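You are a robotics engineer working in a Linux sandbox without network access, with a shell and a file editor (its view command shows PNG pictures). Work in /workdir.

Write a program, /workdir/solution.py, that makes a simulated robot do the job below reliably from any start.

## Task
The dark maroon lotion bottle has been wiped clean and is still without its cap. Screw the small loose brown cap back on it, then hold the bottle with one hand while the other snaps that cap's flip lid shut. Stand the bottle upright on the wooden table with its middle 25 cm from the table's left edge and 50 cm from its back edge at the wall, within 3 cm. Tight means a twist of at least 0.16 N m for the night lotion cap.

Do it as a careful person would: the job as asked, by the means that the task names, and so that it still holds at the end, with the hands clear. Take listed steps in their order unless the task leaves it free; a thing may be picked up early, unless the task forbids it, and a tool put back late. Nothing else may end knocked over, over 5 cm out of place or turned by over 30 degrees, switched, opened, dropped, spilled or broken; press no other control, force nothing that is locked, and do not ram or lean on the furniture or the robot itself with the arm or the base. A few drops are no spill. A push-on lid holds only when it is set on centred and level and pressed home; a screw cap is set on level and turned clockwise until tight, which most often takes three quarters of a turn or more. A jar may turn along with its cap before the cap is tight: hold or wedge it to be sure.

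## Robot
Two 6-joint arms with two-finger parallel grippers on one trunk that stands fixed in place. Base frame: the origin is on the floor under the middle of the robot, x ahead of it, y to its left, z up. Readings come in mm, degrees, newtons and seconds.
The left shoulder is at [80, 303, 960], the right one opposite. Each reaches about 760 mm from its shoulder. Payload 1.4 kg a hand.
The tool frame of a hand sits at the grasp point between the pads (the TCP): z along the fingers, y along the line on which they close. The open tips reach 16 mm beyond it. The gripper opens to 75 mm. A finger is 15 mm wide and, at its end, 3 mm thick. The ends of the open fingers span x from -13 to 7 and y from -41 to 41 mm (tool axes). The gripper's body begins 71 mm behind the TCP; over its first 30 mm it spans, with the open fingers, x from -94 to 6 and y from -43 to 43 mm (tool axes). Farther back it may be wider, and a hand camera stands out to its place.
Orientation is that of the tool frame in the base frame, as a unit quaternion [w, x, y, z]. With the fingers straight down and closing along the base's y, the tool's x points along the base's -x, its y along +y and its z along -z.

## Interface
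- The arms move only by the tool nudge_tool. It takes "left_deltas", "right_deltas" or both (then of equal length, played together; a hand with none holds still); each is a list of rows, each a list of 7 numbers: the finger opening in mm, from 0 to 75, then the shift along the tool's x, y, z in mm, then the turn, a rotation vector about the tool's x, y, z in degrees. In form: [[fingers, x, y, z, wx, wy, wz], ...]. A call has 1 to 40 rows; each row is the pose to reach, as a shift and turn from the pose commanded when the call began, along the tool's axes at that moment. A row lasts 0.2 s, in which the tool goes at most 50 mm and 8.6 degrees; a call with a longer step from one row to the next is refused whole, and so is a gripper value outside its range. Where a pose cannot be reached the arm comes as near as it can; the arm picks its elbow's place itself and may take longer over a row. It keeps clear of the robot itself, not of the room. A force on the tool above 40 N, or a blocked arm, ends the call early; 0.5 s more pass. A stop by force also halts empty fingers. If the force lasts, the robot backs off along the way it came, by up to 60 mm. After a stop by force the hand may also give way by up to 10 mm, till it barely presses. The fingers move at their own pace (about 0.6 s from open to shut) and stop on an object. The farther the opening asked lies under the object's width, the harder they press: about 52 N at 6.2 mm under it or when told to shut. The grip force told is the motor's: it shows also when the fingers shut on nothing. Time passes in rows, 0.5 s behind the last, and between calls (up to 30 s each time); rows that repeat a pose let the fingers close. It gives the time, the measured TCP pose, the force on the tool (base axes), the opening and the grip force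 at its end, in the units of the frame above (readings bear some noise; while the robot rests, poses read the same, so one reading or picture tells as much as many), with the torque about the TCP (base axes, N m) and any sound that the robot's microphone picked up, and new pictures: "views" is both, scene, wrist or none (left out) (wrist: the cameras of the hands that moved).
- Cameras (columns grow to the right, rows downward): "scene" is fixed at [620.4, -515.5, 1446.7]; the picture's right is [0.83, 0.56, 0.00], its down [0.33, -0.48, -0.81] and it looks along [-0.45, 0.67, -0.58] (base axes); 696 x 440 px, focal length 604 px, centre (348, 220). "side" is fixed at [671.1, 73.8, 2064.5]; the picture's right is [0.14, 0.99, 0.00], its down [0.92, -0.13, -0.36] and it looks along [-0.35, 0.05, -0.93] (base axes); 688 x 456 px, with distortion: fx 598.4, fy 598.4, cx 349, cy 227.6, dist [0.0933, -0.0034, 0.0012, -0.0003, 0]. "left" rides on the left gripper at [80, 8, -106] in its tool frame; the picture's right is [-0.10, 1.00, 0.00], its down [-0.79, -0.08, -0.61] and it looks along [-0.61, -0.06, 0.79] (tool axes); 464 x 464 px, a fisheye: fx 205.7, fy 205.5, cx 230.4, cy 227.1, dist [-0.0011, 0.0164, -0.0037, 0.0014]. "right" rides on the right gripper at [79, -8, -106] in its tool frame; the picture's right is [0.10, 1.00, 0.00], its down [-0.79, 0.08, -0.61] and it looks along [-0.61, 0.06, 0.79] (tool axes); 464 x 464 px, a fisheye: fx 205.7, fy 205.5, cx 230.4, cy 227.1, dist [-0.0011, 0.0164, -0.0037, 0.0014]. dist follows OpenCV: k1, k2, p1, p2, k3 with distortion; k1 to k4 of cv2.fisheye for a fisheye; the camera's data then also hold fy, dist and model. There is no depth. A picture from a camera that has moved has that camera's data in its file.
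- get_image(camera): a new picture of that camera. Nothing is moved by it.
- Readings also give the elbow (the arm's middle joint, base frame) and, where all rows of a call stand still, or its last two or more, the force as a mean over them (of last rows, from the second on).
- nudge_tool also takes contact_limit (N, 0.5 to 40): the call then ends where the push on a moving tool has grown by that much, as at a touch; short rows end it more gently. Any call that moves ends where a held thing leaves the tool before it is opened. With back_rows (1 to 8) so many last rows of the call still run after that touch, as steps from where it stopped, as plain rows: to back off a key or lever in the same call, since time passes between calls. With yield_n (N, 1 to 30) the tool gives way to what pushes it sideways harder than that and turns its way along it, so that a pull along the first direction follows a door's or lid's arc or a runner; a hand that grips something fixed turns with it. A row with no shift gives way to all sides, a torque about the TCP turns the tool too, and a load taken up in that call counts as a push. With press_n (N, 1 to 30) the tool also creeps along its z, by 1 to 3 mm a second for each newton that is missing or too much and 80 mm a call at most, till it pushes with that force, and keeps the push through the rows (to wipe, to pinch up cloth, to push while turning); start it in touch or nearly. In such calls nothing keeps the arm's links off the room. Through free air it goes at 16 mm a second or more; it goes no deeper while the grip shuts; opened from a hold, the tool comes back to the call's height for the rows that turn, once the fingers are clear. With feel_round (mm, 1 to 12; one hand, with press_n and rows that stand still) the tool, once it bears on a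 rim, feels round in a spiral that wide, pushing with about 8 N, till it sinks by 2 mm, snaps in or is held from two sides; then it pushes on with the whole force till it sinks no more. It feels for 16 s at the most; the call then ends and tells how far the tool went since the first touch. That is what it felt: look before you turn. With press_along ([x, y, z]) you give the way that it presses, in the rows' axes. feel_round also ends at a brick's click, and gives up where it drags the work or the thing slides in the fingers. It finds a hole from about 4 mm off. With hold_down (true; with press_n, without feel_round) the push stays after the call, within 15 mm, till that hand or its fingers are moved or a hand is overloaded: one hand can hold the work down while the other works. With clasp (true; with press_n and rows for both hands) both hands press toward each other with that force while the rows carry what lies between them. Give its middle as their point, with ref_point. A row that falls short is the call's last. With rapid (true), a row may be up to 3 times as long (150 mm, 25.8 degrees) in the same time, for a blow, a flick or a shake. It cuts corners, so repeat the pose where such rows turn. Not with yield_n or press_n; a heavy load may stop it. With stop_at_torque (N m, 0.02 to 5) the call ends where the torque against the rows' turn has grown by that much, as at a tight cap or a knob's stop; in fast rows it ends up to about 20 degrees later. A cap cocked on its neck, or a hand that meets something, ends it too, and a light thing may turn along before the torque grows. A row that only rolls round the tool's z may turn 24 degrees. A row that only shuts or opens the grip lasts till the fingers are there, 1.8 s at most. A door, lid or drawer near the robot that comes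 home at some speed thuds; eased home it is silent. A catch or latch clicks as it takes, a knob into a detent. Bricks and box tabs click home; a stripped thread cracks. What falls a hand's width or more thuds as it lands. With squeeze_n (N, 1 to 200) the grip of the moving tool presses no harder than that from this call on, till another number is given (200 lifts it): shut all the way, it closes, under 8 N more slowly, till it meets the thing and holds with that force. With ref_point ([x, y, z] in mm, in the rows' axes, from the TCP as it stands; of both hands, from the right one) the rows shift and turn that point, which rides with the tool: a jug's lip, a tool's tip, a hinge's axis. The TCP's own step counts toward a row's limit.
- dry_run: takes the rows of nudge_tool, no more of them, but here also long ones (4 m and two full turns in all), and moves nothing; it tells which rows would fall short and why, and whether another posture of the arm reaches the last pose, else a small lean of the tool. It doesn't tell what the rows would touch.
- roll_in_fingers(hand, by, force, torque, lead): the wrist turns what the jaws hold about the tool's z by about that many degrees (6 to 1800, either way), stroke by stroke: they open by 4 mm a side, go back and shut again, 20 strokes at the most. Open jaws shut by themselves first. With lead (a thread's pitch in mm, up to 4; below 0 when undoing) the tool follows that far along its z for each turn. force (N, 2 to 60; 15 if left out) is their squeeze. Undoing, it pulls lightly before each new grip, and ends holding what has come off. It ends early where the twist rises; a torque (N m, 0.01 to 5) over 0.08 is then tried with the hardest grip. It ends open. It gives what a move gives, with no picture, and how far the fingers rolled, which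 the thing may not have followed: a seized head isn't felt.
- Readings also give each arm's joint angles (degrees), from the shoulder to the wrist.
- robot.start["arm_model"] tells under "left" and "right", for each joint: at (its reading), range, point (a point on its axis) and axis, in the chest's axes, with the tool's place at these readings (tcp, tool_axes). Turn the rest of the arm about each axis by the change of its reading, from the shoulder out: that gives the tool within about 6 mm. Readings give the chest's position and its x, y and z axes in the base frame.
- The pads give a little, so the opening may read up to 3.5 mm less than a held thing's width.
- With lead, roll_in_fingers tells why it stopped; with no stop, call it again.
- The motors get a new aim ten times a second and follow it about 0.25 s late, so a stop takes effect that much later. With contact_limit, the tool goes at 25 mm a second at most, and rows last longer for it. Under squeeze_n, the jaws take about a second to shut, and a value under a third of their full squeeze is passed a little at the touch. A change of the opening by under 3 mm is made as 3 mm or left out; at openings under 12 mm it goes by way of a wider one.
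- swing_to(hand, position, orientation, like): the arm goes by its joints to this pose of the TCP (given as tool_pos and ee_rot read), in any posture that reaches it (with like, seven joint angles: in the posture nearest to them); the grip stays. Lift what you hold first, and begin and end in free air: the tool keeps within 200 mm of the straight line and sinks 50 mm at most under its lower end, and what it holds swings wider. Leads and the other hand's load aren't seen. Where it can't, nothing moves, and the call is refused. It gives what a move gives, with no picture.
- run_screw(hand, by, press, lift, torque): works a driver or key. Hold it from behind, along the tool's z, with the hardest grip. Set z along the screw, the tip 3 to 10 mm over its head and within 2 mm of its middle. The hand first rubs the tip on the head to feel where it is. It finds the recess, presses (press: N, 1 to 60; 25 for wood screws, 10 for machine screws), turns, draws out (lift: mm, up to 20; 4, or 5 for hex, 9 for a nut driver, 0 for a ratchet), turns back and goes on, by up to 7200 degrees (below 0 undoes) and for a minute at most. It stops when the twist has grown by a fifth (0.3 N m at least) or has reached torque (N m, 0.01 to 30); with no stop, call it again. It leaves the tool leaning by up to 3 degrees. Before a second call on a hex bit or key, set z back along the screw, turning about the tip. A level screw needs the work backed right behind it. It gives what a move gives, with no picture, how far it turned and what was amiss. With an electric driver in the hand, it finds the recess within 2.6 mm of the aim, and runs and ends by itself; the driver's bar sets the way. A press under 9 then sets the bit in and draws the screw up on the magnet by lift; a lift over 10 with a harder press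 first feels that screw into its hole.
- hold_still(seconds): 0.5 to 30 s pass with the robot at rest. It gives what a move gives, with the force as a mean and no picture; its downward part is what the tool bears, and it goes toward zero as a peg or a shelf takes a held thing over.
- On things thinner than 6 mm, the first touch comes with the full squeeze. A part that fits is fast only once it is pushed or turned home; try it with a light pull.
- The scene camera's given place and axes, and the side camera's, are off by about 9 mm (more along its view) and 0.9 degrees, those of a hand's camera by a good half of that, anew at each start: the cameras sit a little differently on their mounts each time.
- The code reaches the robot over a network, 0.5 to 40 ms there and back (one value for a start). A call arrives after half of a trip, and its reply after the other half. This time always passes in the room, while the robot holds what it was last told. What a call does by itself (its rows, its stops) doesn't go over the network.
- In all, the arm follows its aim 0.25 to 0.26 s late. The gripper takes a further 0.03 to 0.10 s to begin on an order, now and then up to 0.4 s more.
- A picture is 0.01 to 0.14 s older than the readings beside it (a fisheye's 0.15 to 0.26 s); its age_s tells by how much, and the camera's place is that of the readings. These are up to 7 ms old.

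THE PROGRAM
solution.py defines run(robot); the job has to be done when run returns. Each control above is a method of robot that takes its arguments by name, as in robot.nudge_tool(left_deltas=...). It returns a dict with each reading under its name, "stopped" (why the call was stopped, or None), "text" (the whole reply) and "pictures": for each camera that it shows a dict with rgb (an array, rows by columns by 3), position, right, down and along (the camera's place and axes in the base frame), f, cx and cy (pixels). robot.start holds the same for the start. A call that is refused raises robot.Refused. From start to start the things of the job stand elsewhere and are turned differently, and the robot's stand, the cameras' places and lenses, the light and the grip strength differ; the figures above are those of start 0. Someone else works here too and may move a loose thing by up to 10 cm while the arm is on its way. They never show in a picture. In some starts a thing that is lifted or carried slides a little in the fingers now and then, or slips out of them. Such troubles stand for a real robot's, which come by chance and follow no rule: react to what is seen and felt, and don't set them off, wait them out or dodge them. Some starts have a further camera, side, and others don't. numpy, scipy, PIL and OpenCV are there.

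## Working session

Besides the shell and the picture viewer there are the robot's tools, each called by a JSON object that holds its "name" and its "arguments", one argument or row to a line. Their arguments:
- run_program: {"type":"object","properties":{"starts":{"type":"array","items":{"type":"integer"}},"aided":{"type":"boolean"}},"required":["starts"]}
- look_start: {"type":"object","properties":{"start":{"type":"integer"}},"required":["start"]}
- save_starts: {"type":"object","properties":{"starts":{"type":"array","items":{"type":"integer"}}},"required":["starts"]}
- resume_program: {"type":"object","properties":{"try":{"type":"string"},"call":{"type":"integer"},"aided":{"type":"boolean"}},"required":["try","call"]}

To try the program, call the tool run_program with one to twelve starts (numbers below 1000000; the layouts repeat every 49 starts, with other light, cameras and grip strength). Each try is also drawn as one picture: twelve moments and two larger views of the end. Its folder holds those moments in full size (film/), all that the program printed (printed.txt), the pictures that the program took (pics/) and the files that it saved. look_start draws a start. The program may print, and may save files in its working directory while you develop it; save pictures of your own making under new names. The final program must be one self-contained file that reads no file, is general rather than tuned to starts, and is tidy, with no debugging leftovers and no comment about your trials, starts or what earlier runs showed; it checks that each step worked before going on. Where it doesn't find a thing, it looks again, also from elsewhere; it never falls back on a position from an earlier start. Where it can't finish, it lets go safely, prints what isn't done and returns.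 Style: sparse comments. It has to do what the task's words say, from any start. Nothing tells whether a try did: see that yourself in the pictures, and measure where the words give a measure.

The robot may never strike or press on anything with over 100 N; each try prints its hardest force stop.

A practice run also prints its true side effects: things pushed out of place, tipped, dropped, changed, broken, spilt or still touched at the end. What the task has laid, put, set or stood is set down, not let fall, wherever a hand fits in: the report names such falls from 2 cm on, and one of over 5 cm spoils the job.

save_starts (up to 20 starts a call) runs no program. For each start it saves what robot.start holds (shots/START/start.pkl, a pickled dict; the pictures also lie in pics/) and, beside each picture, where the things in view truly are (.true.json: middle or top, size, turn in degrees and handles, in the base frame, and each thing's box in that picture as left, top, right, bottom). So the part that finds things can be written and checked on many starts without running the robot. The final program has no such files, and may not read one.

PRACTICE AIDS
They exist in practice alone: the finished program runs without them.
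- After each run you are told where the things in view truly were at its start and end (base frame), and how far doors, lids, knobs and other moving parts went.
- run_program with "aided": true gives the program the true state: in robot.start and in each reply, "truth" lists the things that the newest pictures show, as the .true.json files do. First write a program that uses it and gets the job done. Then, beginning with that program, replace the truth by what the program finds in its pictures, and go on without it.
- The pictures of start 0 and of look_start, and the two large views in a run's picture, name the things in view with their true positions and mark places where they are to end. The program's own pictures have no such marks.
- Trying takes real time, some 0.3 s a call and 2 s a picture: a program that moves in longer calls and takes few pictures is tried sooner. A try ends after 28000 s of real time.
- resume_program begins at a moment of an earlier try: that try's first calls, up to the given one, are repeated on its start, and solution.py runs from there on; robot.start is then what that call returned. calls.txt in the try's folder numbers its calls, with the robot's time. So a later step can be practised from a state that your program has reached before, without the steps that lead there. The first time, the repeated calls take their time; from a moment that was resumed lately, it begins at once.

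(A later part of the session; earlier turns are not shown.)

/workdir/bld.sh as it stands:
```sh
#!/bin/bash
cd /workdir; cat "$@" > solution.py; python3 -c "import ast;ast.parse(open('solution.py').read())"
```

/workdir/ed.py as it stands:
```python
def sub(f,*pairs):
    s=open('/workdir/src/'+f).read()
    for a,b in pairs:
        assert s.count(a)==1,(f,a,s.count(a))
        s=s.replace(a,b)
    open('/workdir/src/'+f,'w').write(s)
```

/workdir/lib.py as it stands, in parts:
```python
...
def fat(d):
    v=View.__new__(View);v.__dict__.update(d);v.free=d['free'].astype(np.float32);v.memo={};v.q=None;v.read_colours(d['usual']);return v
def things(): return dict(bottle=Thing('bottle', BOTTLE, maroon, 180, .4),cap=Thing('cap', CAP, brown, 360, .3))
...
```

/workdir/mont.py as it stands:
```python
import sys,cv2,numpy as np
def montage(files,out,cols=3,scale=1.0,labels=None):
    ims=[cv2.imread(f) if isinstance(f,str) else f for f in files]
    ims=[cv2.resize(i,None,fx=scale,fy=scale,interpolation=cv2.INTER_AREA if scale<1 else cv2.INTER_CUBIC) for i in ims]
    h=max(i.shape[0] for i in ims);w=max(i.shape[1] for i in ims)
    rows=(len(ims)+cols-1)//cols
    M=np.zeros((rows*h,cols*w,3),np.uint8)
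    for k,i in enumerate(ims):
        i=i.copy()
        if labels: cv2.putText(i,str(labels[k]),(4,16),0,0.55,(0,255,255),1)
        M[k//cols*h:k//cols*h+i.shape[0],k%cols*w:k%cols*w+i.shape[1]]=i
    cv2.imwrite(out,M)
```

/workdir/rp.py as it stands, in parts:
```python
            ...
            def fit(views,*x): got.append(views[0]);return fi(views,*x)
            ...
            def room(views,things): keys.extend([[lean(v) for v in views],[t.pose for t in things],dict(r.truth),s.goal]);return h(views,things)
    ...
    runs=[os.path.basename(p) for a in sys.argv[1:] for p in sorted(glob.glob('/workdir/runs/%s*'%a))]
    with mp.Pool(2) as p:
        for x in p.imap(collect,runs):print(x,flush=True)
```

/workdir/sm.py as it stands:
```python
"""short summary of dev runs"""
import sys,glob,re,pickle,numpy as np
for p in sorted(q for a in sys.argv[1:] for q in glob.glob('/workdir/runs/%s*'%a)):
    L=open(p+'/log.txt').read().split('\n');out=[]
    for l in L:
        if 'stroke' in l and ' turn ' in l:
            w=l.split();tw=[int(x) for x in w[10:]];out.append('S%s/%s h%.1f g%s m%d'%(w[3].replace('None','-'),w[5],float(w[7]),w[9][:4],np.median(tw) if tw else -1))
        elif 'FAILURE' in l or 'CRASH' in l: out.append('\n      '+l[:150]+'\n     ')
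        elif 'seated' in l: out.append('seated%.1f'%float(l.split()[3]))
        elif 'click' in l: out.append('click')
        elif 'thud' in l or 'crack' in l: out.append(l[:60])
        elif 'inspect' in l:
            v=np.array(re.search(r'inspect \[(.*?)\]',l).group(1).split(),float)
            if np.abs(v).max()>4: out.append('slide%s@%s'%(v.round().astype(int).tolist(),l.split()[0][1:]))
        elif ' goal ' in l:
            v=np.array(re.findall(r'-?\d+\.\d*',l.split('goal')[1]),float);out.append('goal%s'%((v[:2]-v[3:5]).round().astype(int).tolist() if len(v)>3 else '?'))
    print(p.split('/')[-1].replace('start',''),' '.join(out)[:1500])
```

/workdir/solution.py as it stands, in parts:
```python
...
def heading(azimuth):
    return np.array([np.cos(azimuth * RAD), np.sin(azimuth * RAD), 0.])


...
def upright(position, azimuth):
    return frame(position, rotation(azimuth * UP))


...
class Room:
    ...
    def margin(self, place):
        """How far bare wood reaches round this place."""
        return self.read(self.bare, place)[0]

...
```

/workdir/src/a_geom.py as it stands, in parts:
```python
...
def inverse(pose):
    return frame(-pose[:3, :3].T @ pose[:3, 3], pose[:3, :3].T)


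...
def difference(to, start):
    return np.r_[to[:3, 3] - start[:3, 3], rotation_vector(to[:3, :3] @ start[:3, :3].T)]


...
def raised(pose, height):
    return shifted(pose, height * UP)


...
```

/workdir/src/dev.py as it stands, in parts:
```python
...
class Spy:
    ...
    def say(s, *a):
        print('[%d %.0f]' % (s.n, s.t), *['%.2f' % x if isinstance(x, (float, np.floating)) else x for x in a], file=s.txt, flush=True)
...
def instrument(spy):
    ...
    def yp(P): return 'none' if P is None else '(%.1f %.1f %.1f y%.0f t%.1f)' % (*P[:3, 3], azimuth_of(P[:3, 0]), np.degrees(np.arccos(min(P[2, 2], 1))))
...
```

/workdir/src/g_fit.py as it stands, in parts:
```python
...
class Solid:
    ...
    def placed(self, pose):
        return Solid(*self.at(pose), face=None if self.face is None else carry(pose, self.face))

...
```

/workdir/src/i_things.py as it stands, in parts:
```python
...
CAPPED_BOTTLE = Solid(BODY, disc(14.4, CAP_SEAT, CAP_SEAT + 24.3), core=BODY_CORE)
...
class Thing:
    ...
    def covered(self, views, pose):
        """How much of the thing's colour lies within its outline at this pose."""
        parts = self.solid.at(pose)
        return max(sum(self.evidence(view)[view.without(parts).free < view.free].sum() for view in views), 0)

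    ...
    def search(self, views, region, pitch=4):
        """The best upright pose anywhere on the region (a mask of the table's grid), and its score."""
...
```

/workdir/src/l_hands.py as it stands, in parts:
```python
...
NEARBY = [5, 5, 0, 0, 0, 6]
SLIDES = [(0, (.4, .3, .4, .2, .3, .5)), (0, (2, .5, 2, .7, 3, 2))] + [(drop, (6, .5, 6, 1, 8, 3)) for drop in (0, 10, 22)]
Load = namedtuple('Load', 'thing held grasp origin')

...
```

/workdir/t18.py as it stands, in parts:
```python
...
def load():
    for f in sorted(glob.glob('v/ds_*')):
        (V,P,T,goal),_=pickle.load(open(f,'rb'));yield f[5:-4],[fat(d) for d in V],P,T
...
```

View /workdir/v/a.png

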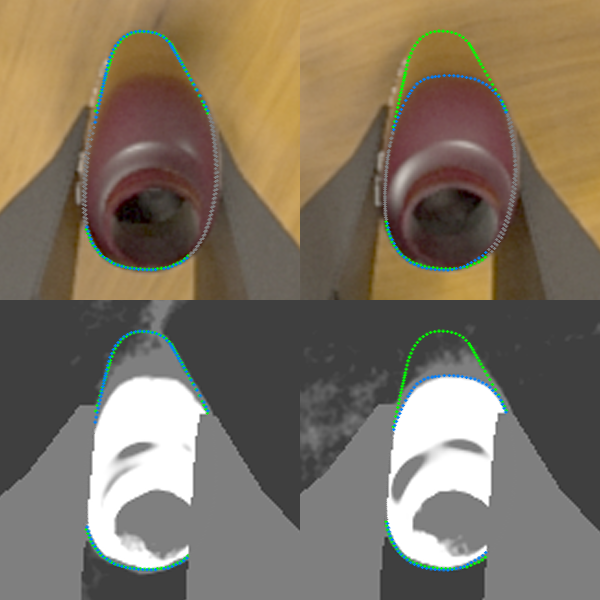

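```bash
cd /workdir && export OMP_NUM_THREADS=1 OPENBLAS_NUM_THREADS=1 && python3 - <<'E'
import glob,re,numpy as np
for f in sorted(glob.glob('runs/02[2-6]*/log.txt')):
    for l in open(f):
        m=re.search(r'inspect \[(.*?)\]',l)
        if m:
            v=np.array(m.group(1).split(),float)
            t=re.search(r'T\(.* t(\d+)\)',l)
            if np.abs(v).max()>3.5 or (t and int(t.group(1))>2): print(f[5:17],l.strip())
E
ls v/di_*; python3 rp.py 025 026 | tr '\n' ' '
```

```text
< truncated: earlier output is in /tmp/bash_jobs.1000/1207d3fc85db/stdout >
 75]    inspect [ 0.1  0.4  5.6  0.4 12.7  1. ] g 29.40 (454.0 228.5 766.5 y-31 t13.2) T(456 229 772 y-31 t1)
022_start107 [77 111]    inspect [-0.3 -0.1 17.6 -0.3 -2.3  0. ] g 33.70 (401.7 103.3 751.3 y-20 t2.1) T(410 98 750 y158 t1)
022_start132 [129 173]    inspect [ 0.3  0.1  7.  -0.4 -1.2  0.6] g 34.40 (618.3 -265.2 764.2 y32 t1.1) T(633 -260 764 y-147 t2)
022_start132 [272 349]    inspect [ 2.6 -0.1  3.7  2.5 -2.9 -2.2] g 33.10 (547.0 -190.7 773.1 y43 t4.1) T(560 -184 750 y-136 t4)
022_start132 [356 448]    inspect [-0.1  0.   8.2 -0.6 -0.2  0.4] g 34.40 (629.3 -262.4 764.2 y47 t0.2) T(642 -257 764 y-132 t0)
022_start132 [463 572]    inspect [ 4.4  1.  13.9 -4.4 -0.1  1.7] g 34.20 (619.1 -264.8 759.2 y50 t3.7) T(636 -262 758 y-129 t4)
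024_start107 [85 117]    inspect [ 0.1  0.1  4.2 -0.9  0.4  1.4] g 34.30 (393.3 92.5 764.7 y-25 t0.9) T(400 87 763 y153 t1)
024_start110 [79 113]    inspect [-1.  -0.1  7.7  0.7 -0.7  0.7] g 34.30 (382.6 91.2 758.6 y155 t0.6) T(380 94 758 y156 t2)
024_start132 [52 78]    inspect [-0.9 -0.2  0.3  0.3 -0.3 -0.1] g 29.40 (473.6 261.9 767.9 y60 t0.8) T(484 262 766 y61 t5)
024_start132 [163 202]    inspect [ 5.3  0.3 -4.1  0.5 -7.8 -2.3] g 29.50 (381.0 89.4 879.5 y5 t7.8) T(403 93 874 y3 t1)
024_start132 [167 207]    inspect [-4.6 -0.2  1.6 -0.6 -0.3  1.5] g 29.50 (390.1 90.7 893.7 y54 t2.1) T(405 93 888 y53 t3)
024_start132 [172 210]    inspect [-1.1 -0.2  0.6 -0.2 -0.1  0.5] g 29.50 (389.4 88.9 893.6 y55 t1.4) T(404 93 888 y55 t3)
024_start132 [200 235]    inspect [10.8 -0.2 -5.6  0.2 -7.9 -0.7] g 29.50 (378.2 91.3 885.5 y3 t8.7) T(406 92 875 y2 t3)
024_start132 [204 240]    inspect [-5.5  0.2  0.6 -0.4 -6.   0.5] g 29.50 (395.9 96.2 904.0 y55 t6.0) T(414 105 893 y54 t11)
024_start132 [209 244]    inspect [-0.9  0.2  0.3  0.   0.5 -0.2] g 29.50 (392.6 93.7 903.6 y55 t0.3) T(410 103 893 y54 t17)
024_start132 [241 274]    inspect [-1.1  0.4 -0.   0.1 -1.5 -0.3] g 29.50 (401.0 86.4 888.9 y7 t1.6) T(422 89 880 y6 t16)
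024_start132 [421 492]    inspect [ 1.8  0.5  5.5 -0.  -0.1 -0.5] g 34.40 (288.2 461.4 762.5 y-22 t0.5) T(300 461 764 y160 t0)
024_start132 [484 561]    inspect [-3.6 -0.3  5.8  0.5 -4.4  0.6] g 34.40 (290.1 461.1 761.9 y-13 t4.6) T(306 460 756 y168 t1)
024_start132 [763 864]    inspect [-0.6  0.4  5.2  1.2 -4.3  0.3] g 34.40 (288.3 456.3 762.2 y18 t4.7) T(304 459 755 y-158 t2)
025_start115 [82 119]    inspect [-2.4 -1.1 24.9  5.5  5.7 -2.9] g 34.40 (412.6 77.9 754.2 y-17 t9.6) T(408 86 748 y-17 t9)
025_start117 [80 112]    inspect [-0.3  0.2  4.5 -0.8 -1.9  0.9] g 34.50 (389.8 100.5 763.6 y-21 t2.2) T(406 101 762 y162 t3)
025_start117 [274 342]    inspect [ 4.8  0.5 19.1 -1.2 -1.1  1.6] g 33.50 (585.6 53.3 751.5 y-26 t1.6) T(600 55 750 y156 t2)
025_start119 [121 166]    inspect [-1.2 -0.3 14.8  0.1 -0.6 -1.1] g 33.80 (391.7 89.6 755.3 y157 t0.4) T(401 91 753 y-25 t3)
025_start121 [82 115]    inspect [-0.1 -0.   5.4  0.2 -0.2  0.4] g 34.40 (390.7 100.5 760.7 y160 t0.5) T(387 100 760 y159 t1)
025_start132 [49 76]    inspect [-0.  -0.1  0.1  0.   0.2 -0.1] g 29.50 (470.7 261.9 767.1 y60 t0.9) T(481 263 766 y62 t3)
026_start124 [95 137]    inspect [-2.1 -0.3  2.7 -0.4 13.2  0.9] g 34.60 (369.8 87.5 768.1 y157 t13.2) T-
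026_start129 [327 403]    inspect [-4.5  0.3 15.1 -0.2  1.6  0.1] g 34.60 (548.3 105.7 753.5 y159 t1.7) T-
026_start133 [76 106]    inspect [-0.1 -0.1  5.1  0.9 -0.3  0.7] g 34.30 (393.4 93.2 764.8 y159 t1.2) T-
v/di_021_start100.pkl
v/di_021_start101.pkl
v/di_021_start102.pkl
v/di_021_start103.pkl
v/di_021_start106.pkl
v/di_021_start107.pkl
v/di_021_start108.pkl
v/di_021_start7.pkl
v/di_022_start103.pkl
v/di_022_start106.pkl
v/di_022_start107.pkl
v/di_022_start108.pkl
v/di_022_start111.pkl
v/di_022_start125.pkl
v/di_022_start132.pkl
v/di_022_start142.pkl
v/di_024_start106.pkl
v/di_024_start107.pkl
v/di_024_start108.pkl
v/di_024_start109.pkl
v/di_024_start110.pkl
v/di_024_start112.pkl
v/di_024_start113.pkl
v/di_024_start132.pkl
v/di_026_start124.pkl
v/di_026_start129.pkl
Still running in the background as job /tmp/bash_jobs.1000/1207d3fc85db (pid 6960).
```

```bash
cd /workdir && ls v/di_02[56]* | wc -l; ps aux | grep rp.py | head
```

```text
21
agent     7200  0.0  0.0   4320  2692 ?        S    09:27   0:00 grep rp.py
```

```bash
cd /workdir && kill -- -$(cat /tmp/bash_jobs.1000/1207d3fc85db/pid); export OMP_NUM_THREADS=1 OPENBLAS_NUM_THREADS=1; sed -i 's/mp.Pool(2) as p/mp.Pool(2,maxtasksperchild=1) as p/' rp.py; df -h /workdir | tail -1; cat > t29.py <<'E'
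from lib import *
import multiprocessing as mp
SETS={'old':SLIDES,
'a':[(0,(.4,.3,.4,.2,.3,.5)),(0,(2,.5,2,.7,1.5,1.5)),(8,(4,.5,4,.7,1.5,1.5)),(16,(4,.5,4,1,2,2)),(24,(5,.5,5,2,5,2))],
}
def judge(th,v,held,slides):
    best=-1;res=held
    for drop,s in slides:
        ly=inverse(raised(held,drop));p,q,k=fit([v],th.solid.placed(ly),np.eye(4),np.array(s,float));merit=q*th.covered([v],p@ly)**2
        if q>th.least and merit>1.1*best: res,best=inverse(p@ly),merit
    return res
def one(f):
    out=[]
    for n,name,capped,held,res,d,tool,T,first in pickle.load(open(f,'rb')):
        if first: continue
        th=things()[name];v=fat(d)
        if capped: th.solid=CAPPED_BOTTLE
        R=[judge(th,v,held,S) for S in SETS.values()];t=T.get('night lotion '+name)
        D=[difference(r,held) for r in R];P=[tool@inverse(r) for r in R]
        if np.abs(D).max()>2.5 or t and abs(t['foot_top_z'][0]-P[1][2,3])>5:
            out.append(' '.join(map(str,[f[5:-4],n,name,*['%s z%.0f t%.0f'%(x.round().astype(int),p[2,3],np.degrees(np.arccos(min(1,p[2,2])))) for x,p in zip(D,P)],t and ('T',t['foot_top_z'][0],t['tilt'])])))
    return out
with mp.Pool(2) as p:
    for o in p.imap(one,sorted(glob.glob('v/di_02[2-6]*'))):
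        for l in o:print(l,flush=True)
E
timeout 500 python3 t29.py
```

```text
/dev/vda        252G  8.5G   73G  11% /
022_start107 77 bottle [ 0  0 18  0 -2  0] z751 t2 [ 1  0 18  0 -2  0] z751 t1 ('T', 750.0, 1)
022_start132 129 bottle [ 0  0  7  0 -1  1] z764 t1 [ 1  0  7  0 -1  1] z764 t1 ('T', 764.0, 2)
022_start132 272 bottle [ 4  0 26  3 -1 -3] z751 t4 [ 4  0 26  3 -1 -3] z751 t4 ('T', 750.0, 4)
022_start132 356 bottle [ 0  0  8 -1  0  0] z764 t0 [ 0  0  8 -1  0  0] z764 t0 ('T', 764.0, 0)
022_start132 463 bottle [ 4  1 14 -4  0  2] z759 t4 [ 4  1 14 -4  0  2] z759 t4 ('T', 758.0, 4)
024_start107 85 bottle [ 0  0  4 -1  0  1] z765 t1 [ 0  0  4 -1  0  1] z765 t1 ('T', 763.0, 1)
024_start110 79 bottle [-1  0  8  1 -1  1] z759 t1 [-1  0  8  1 -1  1] z759 t1 ('T', 758.0, 2)
024_start132 163 cap [ 5  0 -4  0 -8 -2] z879 t8 [0 0 0 0 0 0] z875 t0 ('T', 874.0, 1)
024_start132 167 cap [-1  0  0  0  0  0] z896 t2 [-1  0  0  0  0  0] z896 t2 ('T', 888.0, 3)
024_start132 172 cap [0 0 0 0 0 0] z894 t1 [0 0 0 0 0 0] z894 t1 ('T', 888.0, 3)
024_start132 200 cap [11  0 -6  0 -8 -1] z885 t9 [0 0 0 0 0 0] z879 t1 ('T', 875.0, 3)
024_start132 204 cap [-5  0  1  0 -6  0] z904 t6 [-6  0  1  0 -5  0] z904 t5 ('T', 893.0, 11)
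024_start132 209 cap [0 0 0 0 0 0] z904 t0 [0 0 0 0 0 0] z904 t0 ('T', 893.0, 17)
024_start132 241 cap [-1  0  0  0  0  0] z889 t2 [-1  0  0  0  0  0] z889 t2 ('T', 880.0, 16)
024_start132 484 bottle [-4  0  6  0 -4  1] z762 t5 [0 0 0 0 0 0] z768 t0 ('T', 756.0, 1)
024_start132 763 bottle [-1  0  5  1 -4  0] z762 t5 [ 0  1  0  1  0 -1] z768 t1 ('T', 755.0, 2)
025_start115 82 bottle [-2 -1 25  5  6 -3] z754 t10 [-2 -1 25  5  6 -2] z754 t10 ('T', 748.0, 9)
025_start117 80 bottle [ 0  0  5 -1 -2  1] z764 t2 [ 0  0  5 -1 -1  1] z763 t2 ('T', 762.0, 3)
025_start117 274 bottle [ 5  0 19 -1 -1  2] z752 t2 [ 5  0 19 -1 -1  1] z752 t2 ('T', 750.0, 2)
025_start119 121 bottle [-1  0 15  0 -1 -1] z755 t0 [-1  0 15  0 -1 -1] z755 t1 ('T', 753.0, 3)
025_start121 82 bottle [0 0 5 0 0 0] z761 t0 [0 0 5 0 0 0] z761 t1 ('T', 760.0, 1)
025_start132 269 bottle [0 0 0 0 0 0] z768 t0 [0 0 0 0 0 0] z768 t0 ('T', 758.0, 1)
026_start114 76 bottle [-1  0  3  0  0  0] z767 t0 [-1  0  3  0  0  0] z767 t0 None
026_start124 95 bottle [-2  0  3  0 13  1] z768 t13 [0 0 0 0 0 0] z768 t0 None
026_start129 327 bottle [-5  0 15  0  2  0] z754 t2 [-5  0 15  0  1  0] z754 t2 None
```

```bash
cd /workdir && export OMP_NUM_THREADS=1 OPENBLAS_NUM_THREADS=1 && cat dv.sh && python3 - <<'E'
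from ed import sub
sub('l_hands.py',('''SLIDES = [(0, (.4, .3, .4, .2, .3, .5)), (0, (2, .5, 2, .7, 3, 2))] + [(drop, (6, .5, 6, 1, 8, 3)) for drop in (0, 10, 22)]
''','''# How far a load may have sunk in the fingers, and the spread of its pose about that.
SLIDES = [(0, (.4, .3, .4, .2, .3, .5)), (0, (2, .5, 2, .7, 1.5, 1.5)), (8, (4, .5, 4, .7, 1.5, 1.5)),
          (16, (4, .5, 4, 1, 2, 2)), (24, (5, .5, 5, 2, 5, 2))]
'''))
E
cat > p6.py <<'E'


final_run = run


def run(robot):
    spy = Spy(robot); yp, tr = instrument(spy)
    rng = np.random.default_rng(int(abs(spy.start['left_ft_force'][0] * 977 + spy.start['right_ft_force'][1] * 131 + spy.start['left_tool_pos'][0] * 10)))
    state = dict(k=0, at=set(rng.choice(5, 2, replace=False).tolist()))
    def fool(s):
        if state['k'] in state['at']:
            free = [t for t in s.things if t.pose is not None and all(l.thing is not t for l in s.loads.values())]
            for _ in range(99 * bool(free)):
                th = free[rng.integers(len(free))]
                p = upright(th.place + rng.uniform(25, 100) * heading(rng.uniform(0, 360)), th.yaw + rng.uniform(-40, 40) * rng.integers(2))
                if s.room.margin(p[:3, 3]) > 40 and p[0, 3] > 250 and all(np.linalg.norm(p[:3, 3] - o.place) > 80 for o in s.things if o is not th):
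                    spy.say('FOOL', th.name, yp(th.pose), '->', yp(p)); th.pose = p; break
        state['k'] += 1
    for name in 'ready_cap hold_bottle seat_cap move_either'.split():
        def g(s, *a, f=getattr(Job, name)):
            fool(s); return f(s, *a)
        setattr(Job, name, g)
    try:
        final_run(spy)
    except Exception:
        spy.say('CRASH', traceback.format_exc()[-900:]); print('CRASH')
E
./bld.sh src/[a-z]_*.py src/dev.py p6.py; tail -5 solution.py
```

```text
#!/bin/bash
cd /workdir; ./bld.sh src/[a-z]_*.py src/dev.py ${1:-p4.py}
        setattr(Job, name, g)
    try:
        final_run(spy)
    except Exception:
        spy.say('CRASH', traceback.format_exc()[-900:]); print('CRASH')
```

{"name": "run_program", "arguments": {
  "starts": [135,136,137,138,139,140,141,143],
  "aided": true
}}

```text
start 135: the program ran to its end; ended at 362 s after 292 calls; force stops 0; side effects: none; picture: runs/027_start135/film.png
truly, at the start (base frame, mm): night lotion bottle middle [399.0, -105.0, 815.0], turned 152.0 degrees; night lotion flip lid middle [321.0, 29.0, 783.0], turned to 100.0 degrees (shut 0.0, open 150.0); wooden table top [497.0, -330.0, 750.0], turned -90.0 degrees; night lotion cap middle [300.0, 29.0, 759.0], turned -90.0 degrees; crumpled wet wipe middle [544.0, -376.0, 762.0], its own corners [[478.0, -337.0, 778.0], [510.0, -413.0, 753.0], [580.0, -430.0, 770.0], [569.0, -333.0, 753.0]], 54% lying open; fresh wet wipe middle [589.0, -491.0, 760.0], its own corners [[514.0, -473.0, 760.0], [514.0, -510.0, 760.0], [664.0, -510.0, 760.0], [664.0, -472.0, 760.0]], 65% lying open; pack of wet wipes middle [590.0, -492.0, 759.0]; plastic basket middle [623.0, -444.0, 788.0], turned -90.0 degrees
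truly, at the end (base frame, mm): night lotion bottle middle [499.0, 50.0, 815.0], turned 156.0 degrees; night lotion flip lid middle [499.0, 50.0, 893.0], turned to -0.0 degrees (shut 0.0, open 150.0); wooden table top [497.0, -330.0, 750.0], turned -90.0 degrees; crumpled wet wipe middle [544.0, -376.0, 762.0], its own corners [[478.0, -337.0, 778.0], [510.0, -413.0, 753.0], [580.0, -430.0, 770.0], [569.0, -333.0, 753.0]], 54% lying open; fresh wet wipe middle [589.0, -491.0, 760.0], its own corners [[514.0, -473.0, 760.0], [514.0, -510.0, 760.0], [664.0, -510.0, 760.0], [664.0, -472.0, 760.0]], 65% lying open; pack of wet wipes middle [590.0, -492.0, 759.0]; plastic basket middle [623.0, -444.0, 788.0], turned -90.0 degrees; night lotion cap middle [499.0, 50.0, 880.0], turned -45.0 degrees; folded wet wipe middle [658.0, -370.0, 755.0], its own corners [[625.0, -332.0, 753.0], [624.0, -332.0, 753.0], [625.0, -333.0, 754.0], [626.0, -333.0, 754.0]], 27% lying open
truly, parts that move: night lotion flip lid turns from 0 (shut) to 150 (open) degrees: 100 at the start, -0 to 100.4 on the way, -0 at the end; elbow rub flip lid turns from 0 (shut) to 150 (open) degrees: -0 at the start, -0 to -0 on the way, -0 at the end; hand lotion flip lid turns from 0 (shut) to 150 (open) degrees: -0 at the start, -0 to -0 on the way, -0 at the end; foot talc flip lid turns from 0 (shut) to 150 (open) degrees: -0 at the start, -0 to -0 on the way, -0 at the end
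Trouble: the bottle has moved
Trouble: the cap has moved
Done.

start 136: the program ran to its end; ended at 346 s after 273 calls; force stops 0; side effects: none; picture: runs/027_start136/film.png
truly, at the start (base frame, mm): night lotion bottle middle [418.0, -172.0, 815.0], turned -55.0 degrees; night lotion flip lid middle [405.0, 0.0, 783.0], turned to 100.0 degrees (shut 0.0, open 150.0); wooden table top [497.0, -280.0, 750.0], turned -90.0 degrees; night lotion cap middle [384.0, 0.0, 759.0], turned -90.0 degrees; crumpled wet wipe middle [544.0, -326.0, 762.0], its own corners [[478.0, -287.0, 778.0], [510.0, -363.0, 753.0], [580.0, -380.0, 770.0], [569.0, -283.0, 753.0]], 54% lying open; plastic basket middle [623.0, -394.0, 788.0], turned -90.0 degrees; fresh wet wipe middle [589.0, -441.0, 760.0], its own corners [[514.0, -423.0, 760.0], [514.0, -460.0, 760.0], [664.0, -460.0, 760.0], [664.0, -422.0, 760.0]], 65% lying open; pack of wet wipes middle [590.0, -442.0, 759.0]; folded wet wipe middle [658.0, -320.0, 755.0], its own corners [[625.0, -282.0, 753.0], [624.0, -282.0, 753.0], [625.0, -283.0, 754.0], [626.0, -283.0, 754.0]], 27% lying open
truly, at the end (base frame, mm): night lotion bottle middle [494.0, 102.0, 815.0], turned -21.0 degrees; night lotion flip lid middle [494.0, 101.0, 893.0], turned to -0.0 degrees (shut 0.0, open 150.0); wooden table top [497.0, -280.0, 750.0], turned -90.0 degrees; crumpled wet wipe middle [544.0, -326.0, 762.0], its own corners [[478.0, -287.0, 778.0], [510.0, -363.0, 753.0], [580.0, -380.0, 770.0], [569.0, -283.0, 753.0]], 54% lying open; fresh wet wipe middle [589.0, -441.0, 760.0], its own corners [[514.0, -423.0, 760.0], [514.0, -460.0, 760.0], [664.0, -460.0, 760.0], [664.0, -422.0, 760.0]],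 65% lying open; night lotion cap middle [494.0, 102.0, 880.0], turned -38.0 degrees; pack of wet wipes middle [590.0, -442.0, 759.0]; plastic basket middle [623.0, -394.0, 788.0], turned -90.0 degrees; folded wet wipe middle [658.0, -320.0, 755.0], its own corners [[625.0, -282.0, 753.0], [624.0, -282.0, 753.0], [625.0, -283.0, 754.0], [626.0, -283.0, 754.0]], 27% lying open
truly, parts that move: night lotion flip lid turns from 0 (shut) to 150 (open) degrees: 100 at the start, -0 to 100.3 on the way, -0 at the end; elbow rub flip lid turns from 0 (shut) to 150 (open) degrees: -0 at the start, -0 to -0 on the way, -0 at the end; hand lotion flip lid turns from 0 (shut) to 150 (open) degrees: -0 at the start, -0 to -0 on the way, -0 at the end; foot talc flip lid turns from 0 (shut) to 150 (open) degrees: -0 at the start, -0 to -0 on the way, -0 at the end
Trouble: the cap has moved
Trouble: the cap has moved
Done.

start 137: the program ran to its end; ended at 362 s after 288 calls; force stops 0; side effects: none; picture: runs/027_start137/film.png
truly, at the start (base frame, mm): night lotion bottle middle [322.0, -59.0, 815.0], turned -141.0 degrees; night lotion flip lid middle [321.0, 115.0, 783.0], turned to 100.0 degrees (shut 0.0, open 150.0); wooden table top [498.0, -280.0, 750.0], turned -90.0 degrees; night lotion cap middle [300.0, 115.0, 759.0], turned -90.0 degrees; crumpled wet wipe middle [544.0, -326.0, 762.0], its own corners [[478.0, -287.0, 778.0], [510.0, -363.0, 753.0], [580.0, -380.0, 770.0], [569.0, -283.0, 753.0]], 54% lying open
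truly, at the end (base frame, mm): night lotion bottle middle [494.0, 102.0, 815.0], turned 153.0 degrees; night lotion flip lid middle [494.0, 102.0, 893.0], turned to -0.0 degrees (shut 0.0, open 150.0); wooden table top [498.0, -280.0, 750.0], turned -90.0 degrees; crumpled wet wipe middle [544.0, -326.0, 762.0], its own corners [[478.0, -287.0, 778.0], [510.0, -363.0, 753.0], [580.0, -380.0, 770.0], [569.0, -283.0, 753.0]], 54% lying open; fresh wet wipe middle [590.0, -441.0, 760.0], its own corners [[514.0, -422.0, 760.0], [515.0, -460.0, 760.0], [665.0, -460.0, 760.0], [664.0, -422.0, 760.0]], 65% lying open; pack of wet wipes middle [590.0, -442.0, 759.0]; night lotion cap middle [494.0, 102.0, 880.0], turned -44.0 degrees; plastic basket middle [623.0, -393.0, 788.0], turned -90.0 degrees; folded wet wipe middle [658.0, -320.0, 755.0], its own corners [[625.0, -282.0, 753.0], [624.0, -282.0, 753.0], [625.0, -283.0, 754.0], [626.0, -282.0, 754.0]], 27% lying open
truly, parts that move: night lotion flip lid turns from 0 (shut) to 150 (open) degrees: 100 at the start, -0 to 100.4 on the way, -0 at the end; elbow rub flip lid turns from 0 (shut) to 150 (open) degrees: -0 at the start, -0 to -0 on the way, -0 at the end; hand lotion flip lid turns from 0 (shut) to 150 (open) degrees: -0 at the start, -0 to -0 on the way, -0 at the end; foot talc flip lid turns from 0 (shut) to 150 (open) degrees: -0 at the start, -0 to -0 on the way, -0 at the end
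Trouble: the bottle has moved
Trouble: the bottle has moved
Done.

start 138: the program ran to its end; ended at 376 s after 283 calls; force stops 0; side effects: none; picture: runs/027_start138/film.png
truly, at the start (base frame, mm): night lotion bottle middle [435.0, -134.0, 815.0], turned -59.0 degrees; night lotion flip lid middle [316.0, 0.0, 783.0], turned to 100.0 degrees (shut 0.0, open 150.0); wooden table top [647.0, -280.0, 750.0], turned -90.0 degrees; night lotion cap middle [295.0, 0.0, 759.0], turned -90.0 degrees
truly, at the end (base frame, mm): night lotion bottle middle [654.0, 100.0, 815.0], turned -25.0 degrees; night lotion flip lid middle [654.0, 100.0, 893.0], turned to -0.0 degrees (shut 0.0, open 150.0); wooden table top [647.0, -280.0, 750.0], turned -90.0 degrees
truly, parts that move: night lotion flip lid turns from 0 (shut) to 150 (open) degrees: 100 at the start, -0 to 100.4 on the way, -0 at the end; elbow rub flip lid turns from 0 (shut) to 150 (open) degrees: -0 at the start, -0 to -0 on the way, -0 at the end; hand lotion flip lid turns from 0 (shut) to 150 (open) degrees: -0 at the start, -0 to -0 on the way, -0 at the end; foot talc flip lid turns from 0 (shut) to 150 (open) degrees: -0 at the start, -0 to -0 on the way, -0 at the end
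Trouble: the cap has moved
Trouble: the bottle is no longer in sight
Done.

start 139: the program ran to its end; ended at 396 s after 330 calls; force stops 0; side effects: none; picture: runs/027_start139/film.png
truly, at the start (base frame, mm): night lotion bottle middle [488.0, -165.0, 815.0], turned -141.0 degrees; night lotion flip lid middle [371.0, -4.0, 783.0], turned to 100.0 degrees (shut 0.0, open 150.0); wooden table top [547.0, -230.0, 750.0], turned -90.0 degrees; night lotion cap middle [350.0, -4.0, 759.0], turned -90.0 degrees
truly, at the end (base frame, mm): night lotion bottle middle [552.0, 152.0, 815.0], turned 154.0 degrees; night lotion flip lid middle [552.0, 152.0, 893.0], turned to -0.0 degrees (shut 0.0, open 150.0); wooden table top [547.0, -230.0, 750.0], turned -90.0 degrees; night lotion cap middle [552.0, 152.0, 880.0], turned -80.0 degrees; crumpled wet wipe middle [594.0, -276.0, 762.0], its own corners [[528.0, -237.0, 778.0], [560.0, -313.0, 753.0], [630.0, -330.0, 770.0], [619.0, -233.0, 753.0]], 54% lying open; fresh wet wipe middle [639.0, -391.0, 760.0], its own corners [[564.0, -373.0, 760.0], [564.0, -410.0, 760.0], [714.0, -410.0, 760.0], [714.0, -372.0, 760.0]], 65% lying open; pack of wet wipes middle [640.0, -392.0, 759.0]
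truly, parts that move: night lotion flip lid turns from 0 (shut) to 150 (open) degrees: 100 at the start, -0 to 100.7 on the way, -0 at the end; elbow rub flip lid turns from 0 (shut) to 150 (open) degrees: -0 at the start, -0 to -0 on the way, -0 at the end; hand lotion flip lid turns from 0 (shut) to 150 (open) degrees: -0 at the start, -0 to -0 on the way, -0 at the end; foot talc flip lid turns from 0 (shut) to 150 (open) degrees: -0 at the start, -0 to -0 on the way, -0 at the end
Trouble: the cap has moved
Trouble: the bottle has moved
Done.

start 140: the program ran to its end; ended at 384 s after 311 calls; force stops 0; side effects: none; picture: runs/027_start140/film.png
truly, at the start (base frame, mm): night lotion bottle middle [517.0, -202.0, 815.0], turned 160.0 degrees; night lotion flip lid middle [468.0, 0.0, 783.0], turned to 100.0 degrees (shut 0.0, open 150.0); wooden table top [497.0, -280.0, 750.0], turned -90.0 degrees; night lotion cap middle [447.0, 0.0, 759.0], turned -90.0 degrees; crumpled wet wipe middle [544.0, -326.0, 762.0], its own corners [[478.0, -287.0, 778.0], [510.0, -363.0, 753.0], [580.0, -380.0, 770.0], [569.0, -283.0, 753.0]], 54% lying open; fresh wet wipe middle [589.0, -441.0, 760.0], its own corners [[514.0, -423.0, 760.0], [514.0, -460.0, 760.0], [664.0, -460.0, 760.0], [664.0, -422.0, 760.0]], 65% lying open; pack of wet wipes middle [590.0, -442.0, 759.0]; dish cloth middle [492.0, -742.0, 751.0], its own corners [[398.0, -643.0, 751.0], [393.0, -831.0, 751.0], [581.0, -838.0, 751.0], [587.0, -650.0, 751.0]], 100% lying open; plastic basket middle [623.0, -394.0, 788.0], turned -90.0 degrees
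truly, at the end (base frame, mm): night lotion bottle middle [504.0, 104.0, 815.0], turned 161.0 degrees; night lotion flip lid middle [503.0, 104.0, 893.0], turned to -0.0 degrees (shut 0.0, open 150.0); wooden table top [497.0, -280.0, 750.0], turned -90.0 degrees; crumpled wet wipe middle [544.0, -326.0, 762.0], its own corners [[478.0, -287.0, 778.0], [510.0, -363.0, 753.0], [580.0, -380.0, 770.0], [569.0, -283.0, 753.0]], 54% lying open; night lotion cap middle [504.0, 104.0, 880.0], turned -52.0 degrees; fresh wet wipe middle [589.0, -441.0, 760.0], its own corners [[514.0, -423.0, 760.0], [514.0, -460.0, 760.0], [664.0, -460.0, 760.0], [664.0, -422.0, 760.0]], 65% lying open; pack of wet wipes middle [590.0, -442.0, 759.0]; plastic basket middle [623.0, -394.0, 788.0], turned -90.0 degrees; folded wet wipe middle [658.0, -320.0, 755.0], its own corners [[625.0, -282.0, 753.0], [624.0, -282.0, 753.0], [625.0, -283.0, 754.0], [626.0, -283.0, 754.0]], 27% lying open
truly, parts that move: night lotion flip lid turns from 0 (shut) to 150 (open) degrees: 100 at the start, -0 to 100.4 on the way, -0 at the end; elbow rub flip lid turns from 0 (shut) to 150 (open) degrees: -0 at the start, -0 to -0 on the way, -0 at the end; hand lotion flip lid turns from 0 (shut) to 150 (open) degrees: -0 at the start, -0 to -0 on the way, -0 at the end; foot talc flip lid turns from 0 (shut) to 150 (open) degrees: -0 at the start, -0 to -0 on the way, -0 at the end
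Trouble: the cap has moved
Trouble: the cap has moved
Done.

start 141: the program ran to its end; ended at 391 s after 304 calls; force stops 0; side effects: none; picture: runs/027_start141/film.png
truly, at the start (base frame, mm): night lotion bottle middle [420.0, -94.0, 815.0], turned -67.0 degrees; night lotion flip lid middle [421.0, 55.0, 783.0], turned to 100.0 degrees (shut 0.0, open 150.0); wooden table top [597.0, -280.0, 750.0], turned -90.0 degrees; night lotion cap middle [400.0, 55.0, 759.0], turned -90.0 degrees
truly, at the end (base frame, mm): night lotion bottle middle [602.0, 100.0, 815.0], turned -25.0 degrees; night lotion flip lid middle [601.0, 100.0, 893.0], turned to -0.0 degrees (shut 0.0, open 150.0); wooden table top [597.0, -280.0, 750.0], turned -90.0 degrees; crumpled wet wipe middle [644.0, -326.0, 762.0], its own corners [[578.0, -287.0, 778.0], [610.0, -363.0, 753.0], [680.0, -380.0, 770.0], [669.0, -283.0, 753.0]], 54% lying open; night lotion cap middle [602.0, 100.0, 880.0], turned -39.0 degrees
truly, parts that move: night lotion flip lid turns from 0 (shut) to 150 (open) degrees: 100 at the start, -0 to 100.4 on the way, -0 at the end; elbow rub flip lid turns from 0 (shut) to 150 (open) degrees: -0 at the start, -0 to -0 on the way, -0 at the end; hand lotion flip lid turns from 0 (shut) to 150 (open) degrees: -0 at the start, -0 to -0 on the way, -0 at the end; foot talc flip lid turns from 0 (shut) to 150 (open) degrees: -0 at the start, -0 to -0 on the way, -0 at the end
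Trouble: the bottle has moved
Trouble: the bottle has moved
Done.

start 143: the program ran to its end; ended at 368 s after 281 calls; force stops 0; side effects: none; picture: runs/027_start143/film.png
truly, at the start (base frame, mm): night lotion bottle middle [502.0, 72.0, 815.0], turned 123.0 degrees; night lotion flip lid middle [371.0, 190.0, 783.0], turned to 100.0 degrees (shut 0.0, open 150.0); wooden table top [547.0, -230.0, 750.0], turned -90.0 degrees; night lotion cap middle [350.0, 190.0, 759.0], turned -90.0 degrees
truly, at the end (base frame, mm): night lotion bottle middle [553.0, 156.0, 815.0], turned 158.0 degrees; night lotion flip lid middle [552.0, 156.0, 893.0], turned to -0.0 degrees (shut 0.0, open 150.0); wooden table top [547.0, -230.0, 750.0], turned -90.0 degrees; night lotion cap middle [553.0, 156.0, 880.0], turned -37.0 degrees; crumpled wet wipe middle [594.0, -276.0, 762.0], its own corners [[528.0, -237.0, 778.0], [560.0, -313.0, 753.0], [630.0, -330.0, 770.0], [619.0, -233.0, 753.0]], 54% lying open; fresh wet wipe middle [639.0, -391.0, 760.0], its own corners [[564.0, -373.0, 760.0], [564.0, -410.0, 760.0], [714.0, -410.0, 760.0], [714.0, -372.0, 760.0]], 65% lying open; pack of wet wipes middle [640.0, -392.0, 759.0]; plastic basket middle [673.0, -344.0, 788.0], turned -90.0 degrees; dish cloth middle [543.0, -692.0, 751.0], its own corners [[448.0, -593.0, 751.0], [443.0, -781.0, 751.0], [631.0, -788.0, 751.0], [637.0, -600.0, 751.0]], 100% lying open
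truly, parts that move: night lotion flip lid turns from 0 (shut) to 150 (open) degrees: 100 at the start, -0 to 100.4 on the way, -0 at the end; elbow rub flip lid turns from 0 (shut) to 150 (open) degrees: -0 at the start, -0 to -0 on the way, -0 at the end; hand lotion flip lid turns from 0 (shut) to 150 (open) degrees: -0 at the start, -0 to -0 on the way, -0 at the end; foot talc flip lid turns from 0 (shut) to 150 (open) degrees: -0 at the start, -0 to -0 on the way, -0 at the end
Trouble: the cap has moved
Trouble: the cap has moved
Done.
```

```bash
cd /workdir && python3 sm.py 027 | grep -v '^ *$' | cut -c1-220; grep -A9 FOOL runs/027_start138/log.txt | cut -c1-150;  grep "stroke\|sight cap\|seated" runs/027_start139/log.txt | cut -c1-260
```

```text
027_135 goal[0, 2] 
      [35 58] FAILURE in take : the bottle has moved
      [44 72] FAILURE in take : the cap has moved
      S-/52 h-6.3 g29.7 m7 seated-6.3 S-/182 h-6.8 g29.7 m8 S-/366 h-12.3 g29.0 m9 S6/372 h-10.9 g29.0 m32 click
027_136 goal[-2, 0] 
      [86 121] FAILURE in take : the cap has moved
      [95 134] FAILURE in take : the cap has moved
      S-/52 h-6.7 g29.5 m6 seated-6.7 S-/182 h-7.2 g29.5 m6 S184/366 h-8.8 g28.6 m10 S4/370 h-7.7 g28.8 m51 click
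027_137 goal[-4, -5] 
      [35 61] FAILURE in take : the bottle has moved
      [44 75] FAILURE in take : the bottle has moved
      S-/52 h-5.7 g29.6 m7 seated-5.8 S-/182 h-6.4 g29.6 m7 S-/364 h-11.7 g29.1 m9 S8/372 h-9.6 g28.9 m45 click
027_138 goal[5, 0] 
      [38 65] FAILURE in close_in : the cap has moved
      [75 114] FAILURE in take : the bottle is no longer in sight
      S-/52 h-5.1 g29.6 m9 seated-5.0 S-/182 h-4.9 g29.6 m7 S182/364 h-9.1 g28.9 m9 S4/368 h-9.4 g28.9 m47 click
027_139 goal[4, 1] 
      [35 59] FAILURE in take : the cap has moved
      [71 104] FAILURE in take : the bottle has moved
      S-/52 h-5.6 g29.4 m6 seated-5.6 S-/182 h-6.2 g29.4 m7 S-/366 h-9.8 g28.9 m8 S40/406 h-9.8 g28.9 m29 S4/410 h-9.8 g29.1 m42 click
027_140 goal[2, 7] 
      [35 60] FAILURE in take : the cap has moved
      [45 76] FAILURE in take : the cap has moved
      S-/52 h-4.9 g29.6 m6 seated-5.0 S-/182 h-5.7 g29.6 m8 S-/368 h-12.0 g29.2 m9 S14/382 h-8.5 g29.2 m35 click
027_141 goal[4, 0] 
      [35 61] FAILURE in take : the bottle has moved
      [44 75] FAILURE in take : the bottle has moved
      S-/52 h-5.8 g29.5 m8 seated-5.7 S-/182 h-5.8 g29.5 m7 S182/364 h-9.9 g28.8 m10 S4/368 h-10.2 g29.0 m45 click
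027_143 goal[0, 2] 
      [90 125] FAILURE in take : the cap has moved
      [97 142] FAILURE in take : the cap has moved
      S-/52 h-7.3 g29.5 m7 seated-7.3 S-/182 h-7.2 g29.5 m9 S182/364 h-10.7 g28.9 m10 S4/368 h-9.2 g28.8 m46 click
[42 74] FOOL bottle (437.1 -136.1 750.0 y-56 t0.0) -> (501.6 -204.5 750.0 y-45 t0.0)
[42 74] take left cap az0 p90 w29
[45 80]    spot= cap 1.44 (296.7 -1.4 750.0 y0 t0.0) T(295 0 750 y0 t0)
[48 82]    spot= cap 1.74 (296.7 -1.2 750.0 y-0 t0.0) T(295 0 750 y0 t0)
[51 85]    spot= cap 1.42 (296.9 -1.3 750.0 y-0 t0.0) T(295 0 750 y0 t0)
[55 88]    inspect [ 1.  -0.  -1.1  0.1  0.3  0.4] g 29.60 (296.0 -1.2 751.1 y-0 t0.3) T(295 0 750 y0 t0)
[55 88]    grip 29.60 vs plan [-0.8 -0.  -0.9  0.2  0.5  0.1]
[55 88] bring left (450.0 230.0 750.0 y-30 t0.0)
[61 96]    inspect [ 0.3 -0.1 -0.3  0.   0.1  0. ] g 29.60 (450.3 230.9 770.2 y-30 t0.1) T(448 231 769 y-29 t0)
[63 98] let_go
--
[69 107] FOOL bottle (501.6 -204.5 750.0 y-45 t0.0) -> (520.9 -167.8 750.0 y-53 t0.0)
[69 107] hold_bottle
[69 107] take right bottle az0 p21u w34
[73 114]    spot= bottle 0.00 (520.9 -167.8 750.0 y-53 t0.0) T(435 -136 750 y-58 t1)
[75 114]    search bottle 0.89
[75 114]    spot bottle 0.89 (520.9 -167.8 750.0 y-53 t0.0) T(435 -136 750 y-58 t1)
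[75 114] FAILURE in take : the bottle is no longer in sight
[75 114] recover
[75 114] withdraw
[75 114] withdraw
[172 216] stroke None turn 52 h -5.58 g 29.40 9 5 7 3 5 8 5 5 9 10
[174 216] seated -5.58 F [-3.8  2.9  2. ] (392.0 100.4 874.4 y3 t0.5)
[197 238] stroke None turn 182 h -6.15 g 29.40 7 11 7 10 1 7 4 7 5 8 4 9 3 10 8 9 8 4 7 6 8 4 13
[203 249]    sight cap 1.49 (392.7 101.9 872.5 y-122 t0.0) T(390 103 873 y-126 t0)
[206 252]    sight cap 1.52 (392.4 102.4 872.5 y-124 t0.0) T(390 103 873 y-126 t0)
[240 284] stroke None turn 366 h -9.75 g 28.90 8 12 9 5 8 9 7 8 8 6 10 5 8 10 7 8 8 9 7 5 9 7 9 7 11 8 12 5 3 4 11 9
[246 295]    sight cap 1.67 (392.6 102.2 872.5 y52 t0.0) T(390 103 872 y50 t0)
[249 298]    sight cap 1.79 (392.2 101.7 872.5 y51 t0.0) T(390 103 872 y50 t0)
[265 314] stroke 40 turn 406 h -9.82 g 28.90 5 10 9 19 27 30 27 28 30 34 37 35 38 66
[271 320]    sight cap 1.91 (392.0 101.8 872.5 y16 t0.0) T(390 103 871 y15 t0)
[274 323]    sight cap 2.03 (392.1 102.2 872.5 y15 t0.0) T(390 103 871 y15 t0)
[278 327] stroke 4 turn 410 h -9.84 g 29.10 31 54
[284 333]    sight cap 1.94 (392.4 101.8 872.5 y16 t0.0) T(390 103 871 y15 t0)
```

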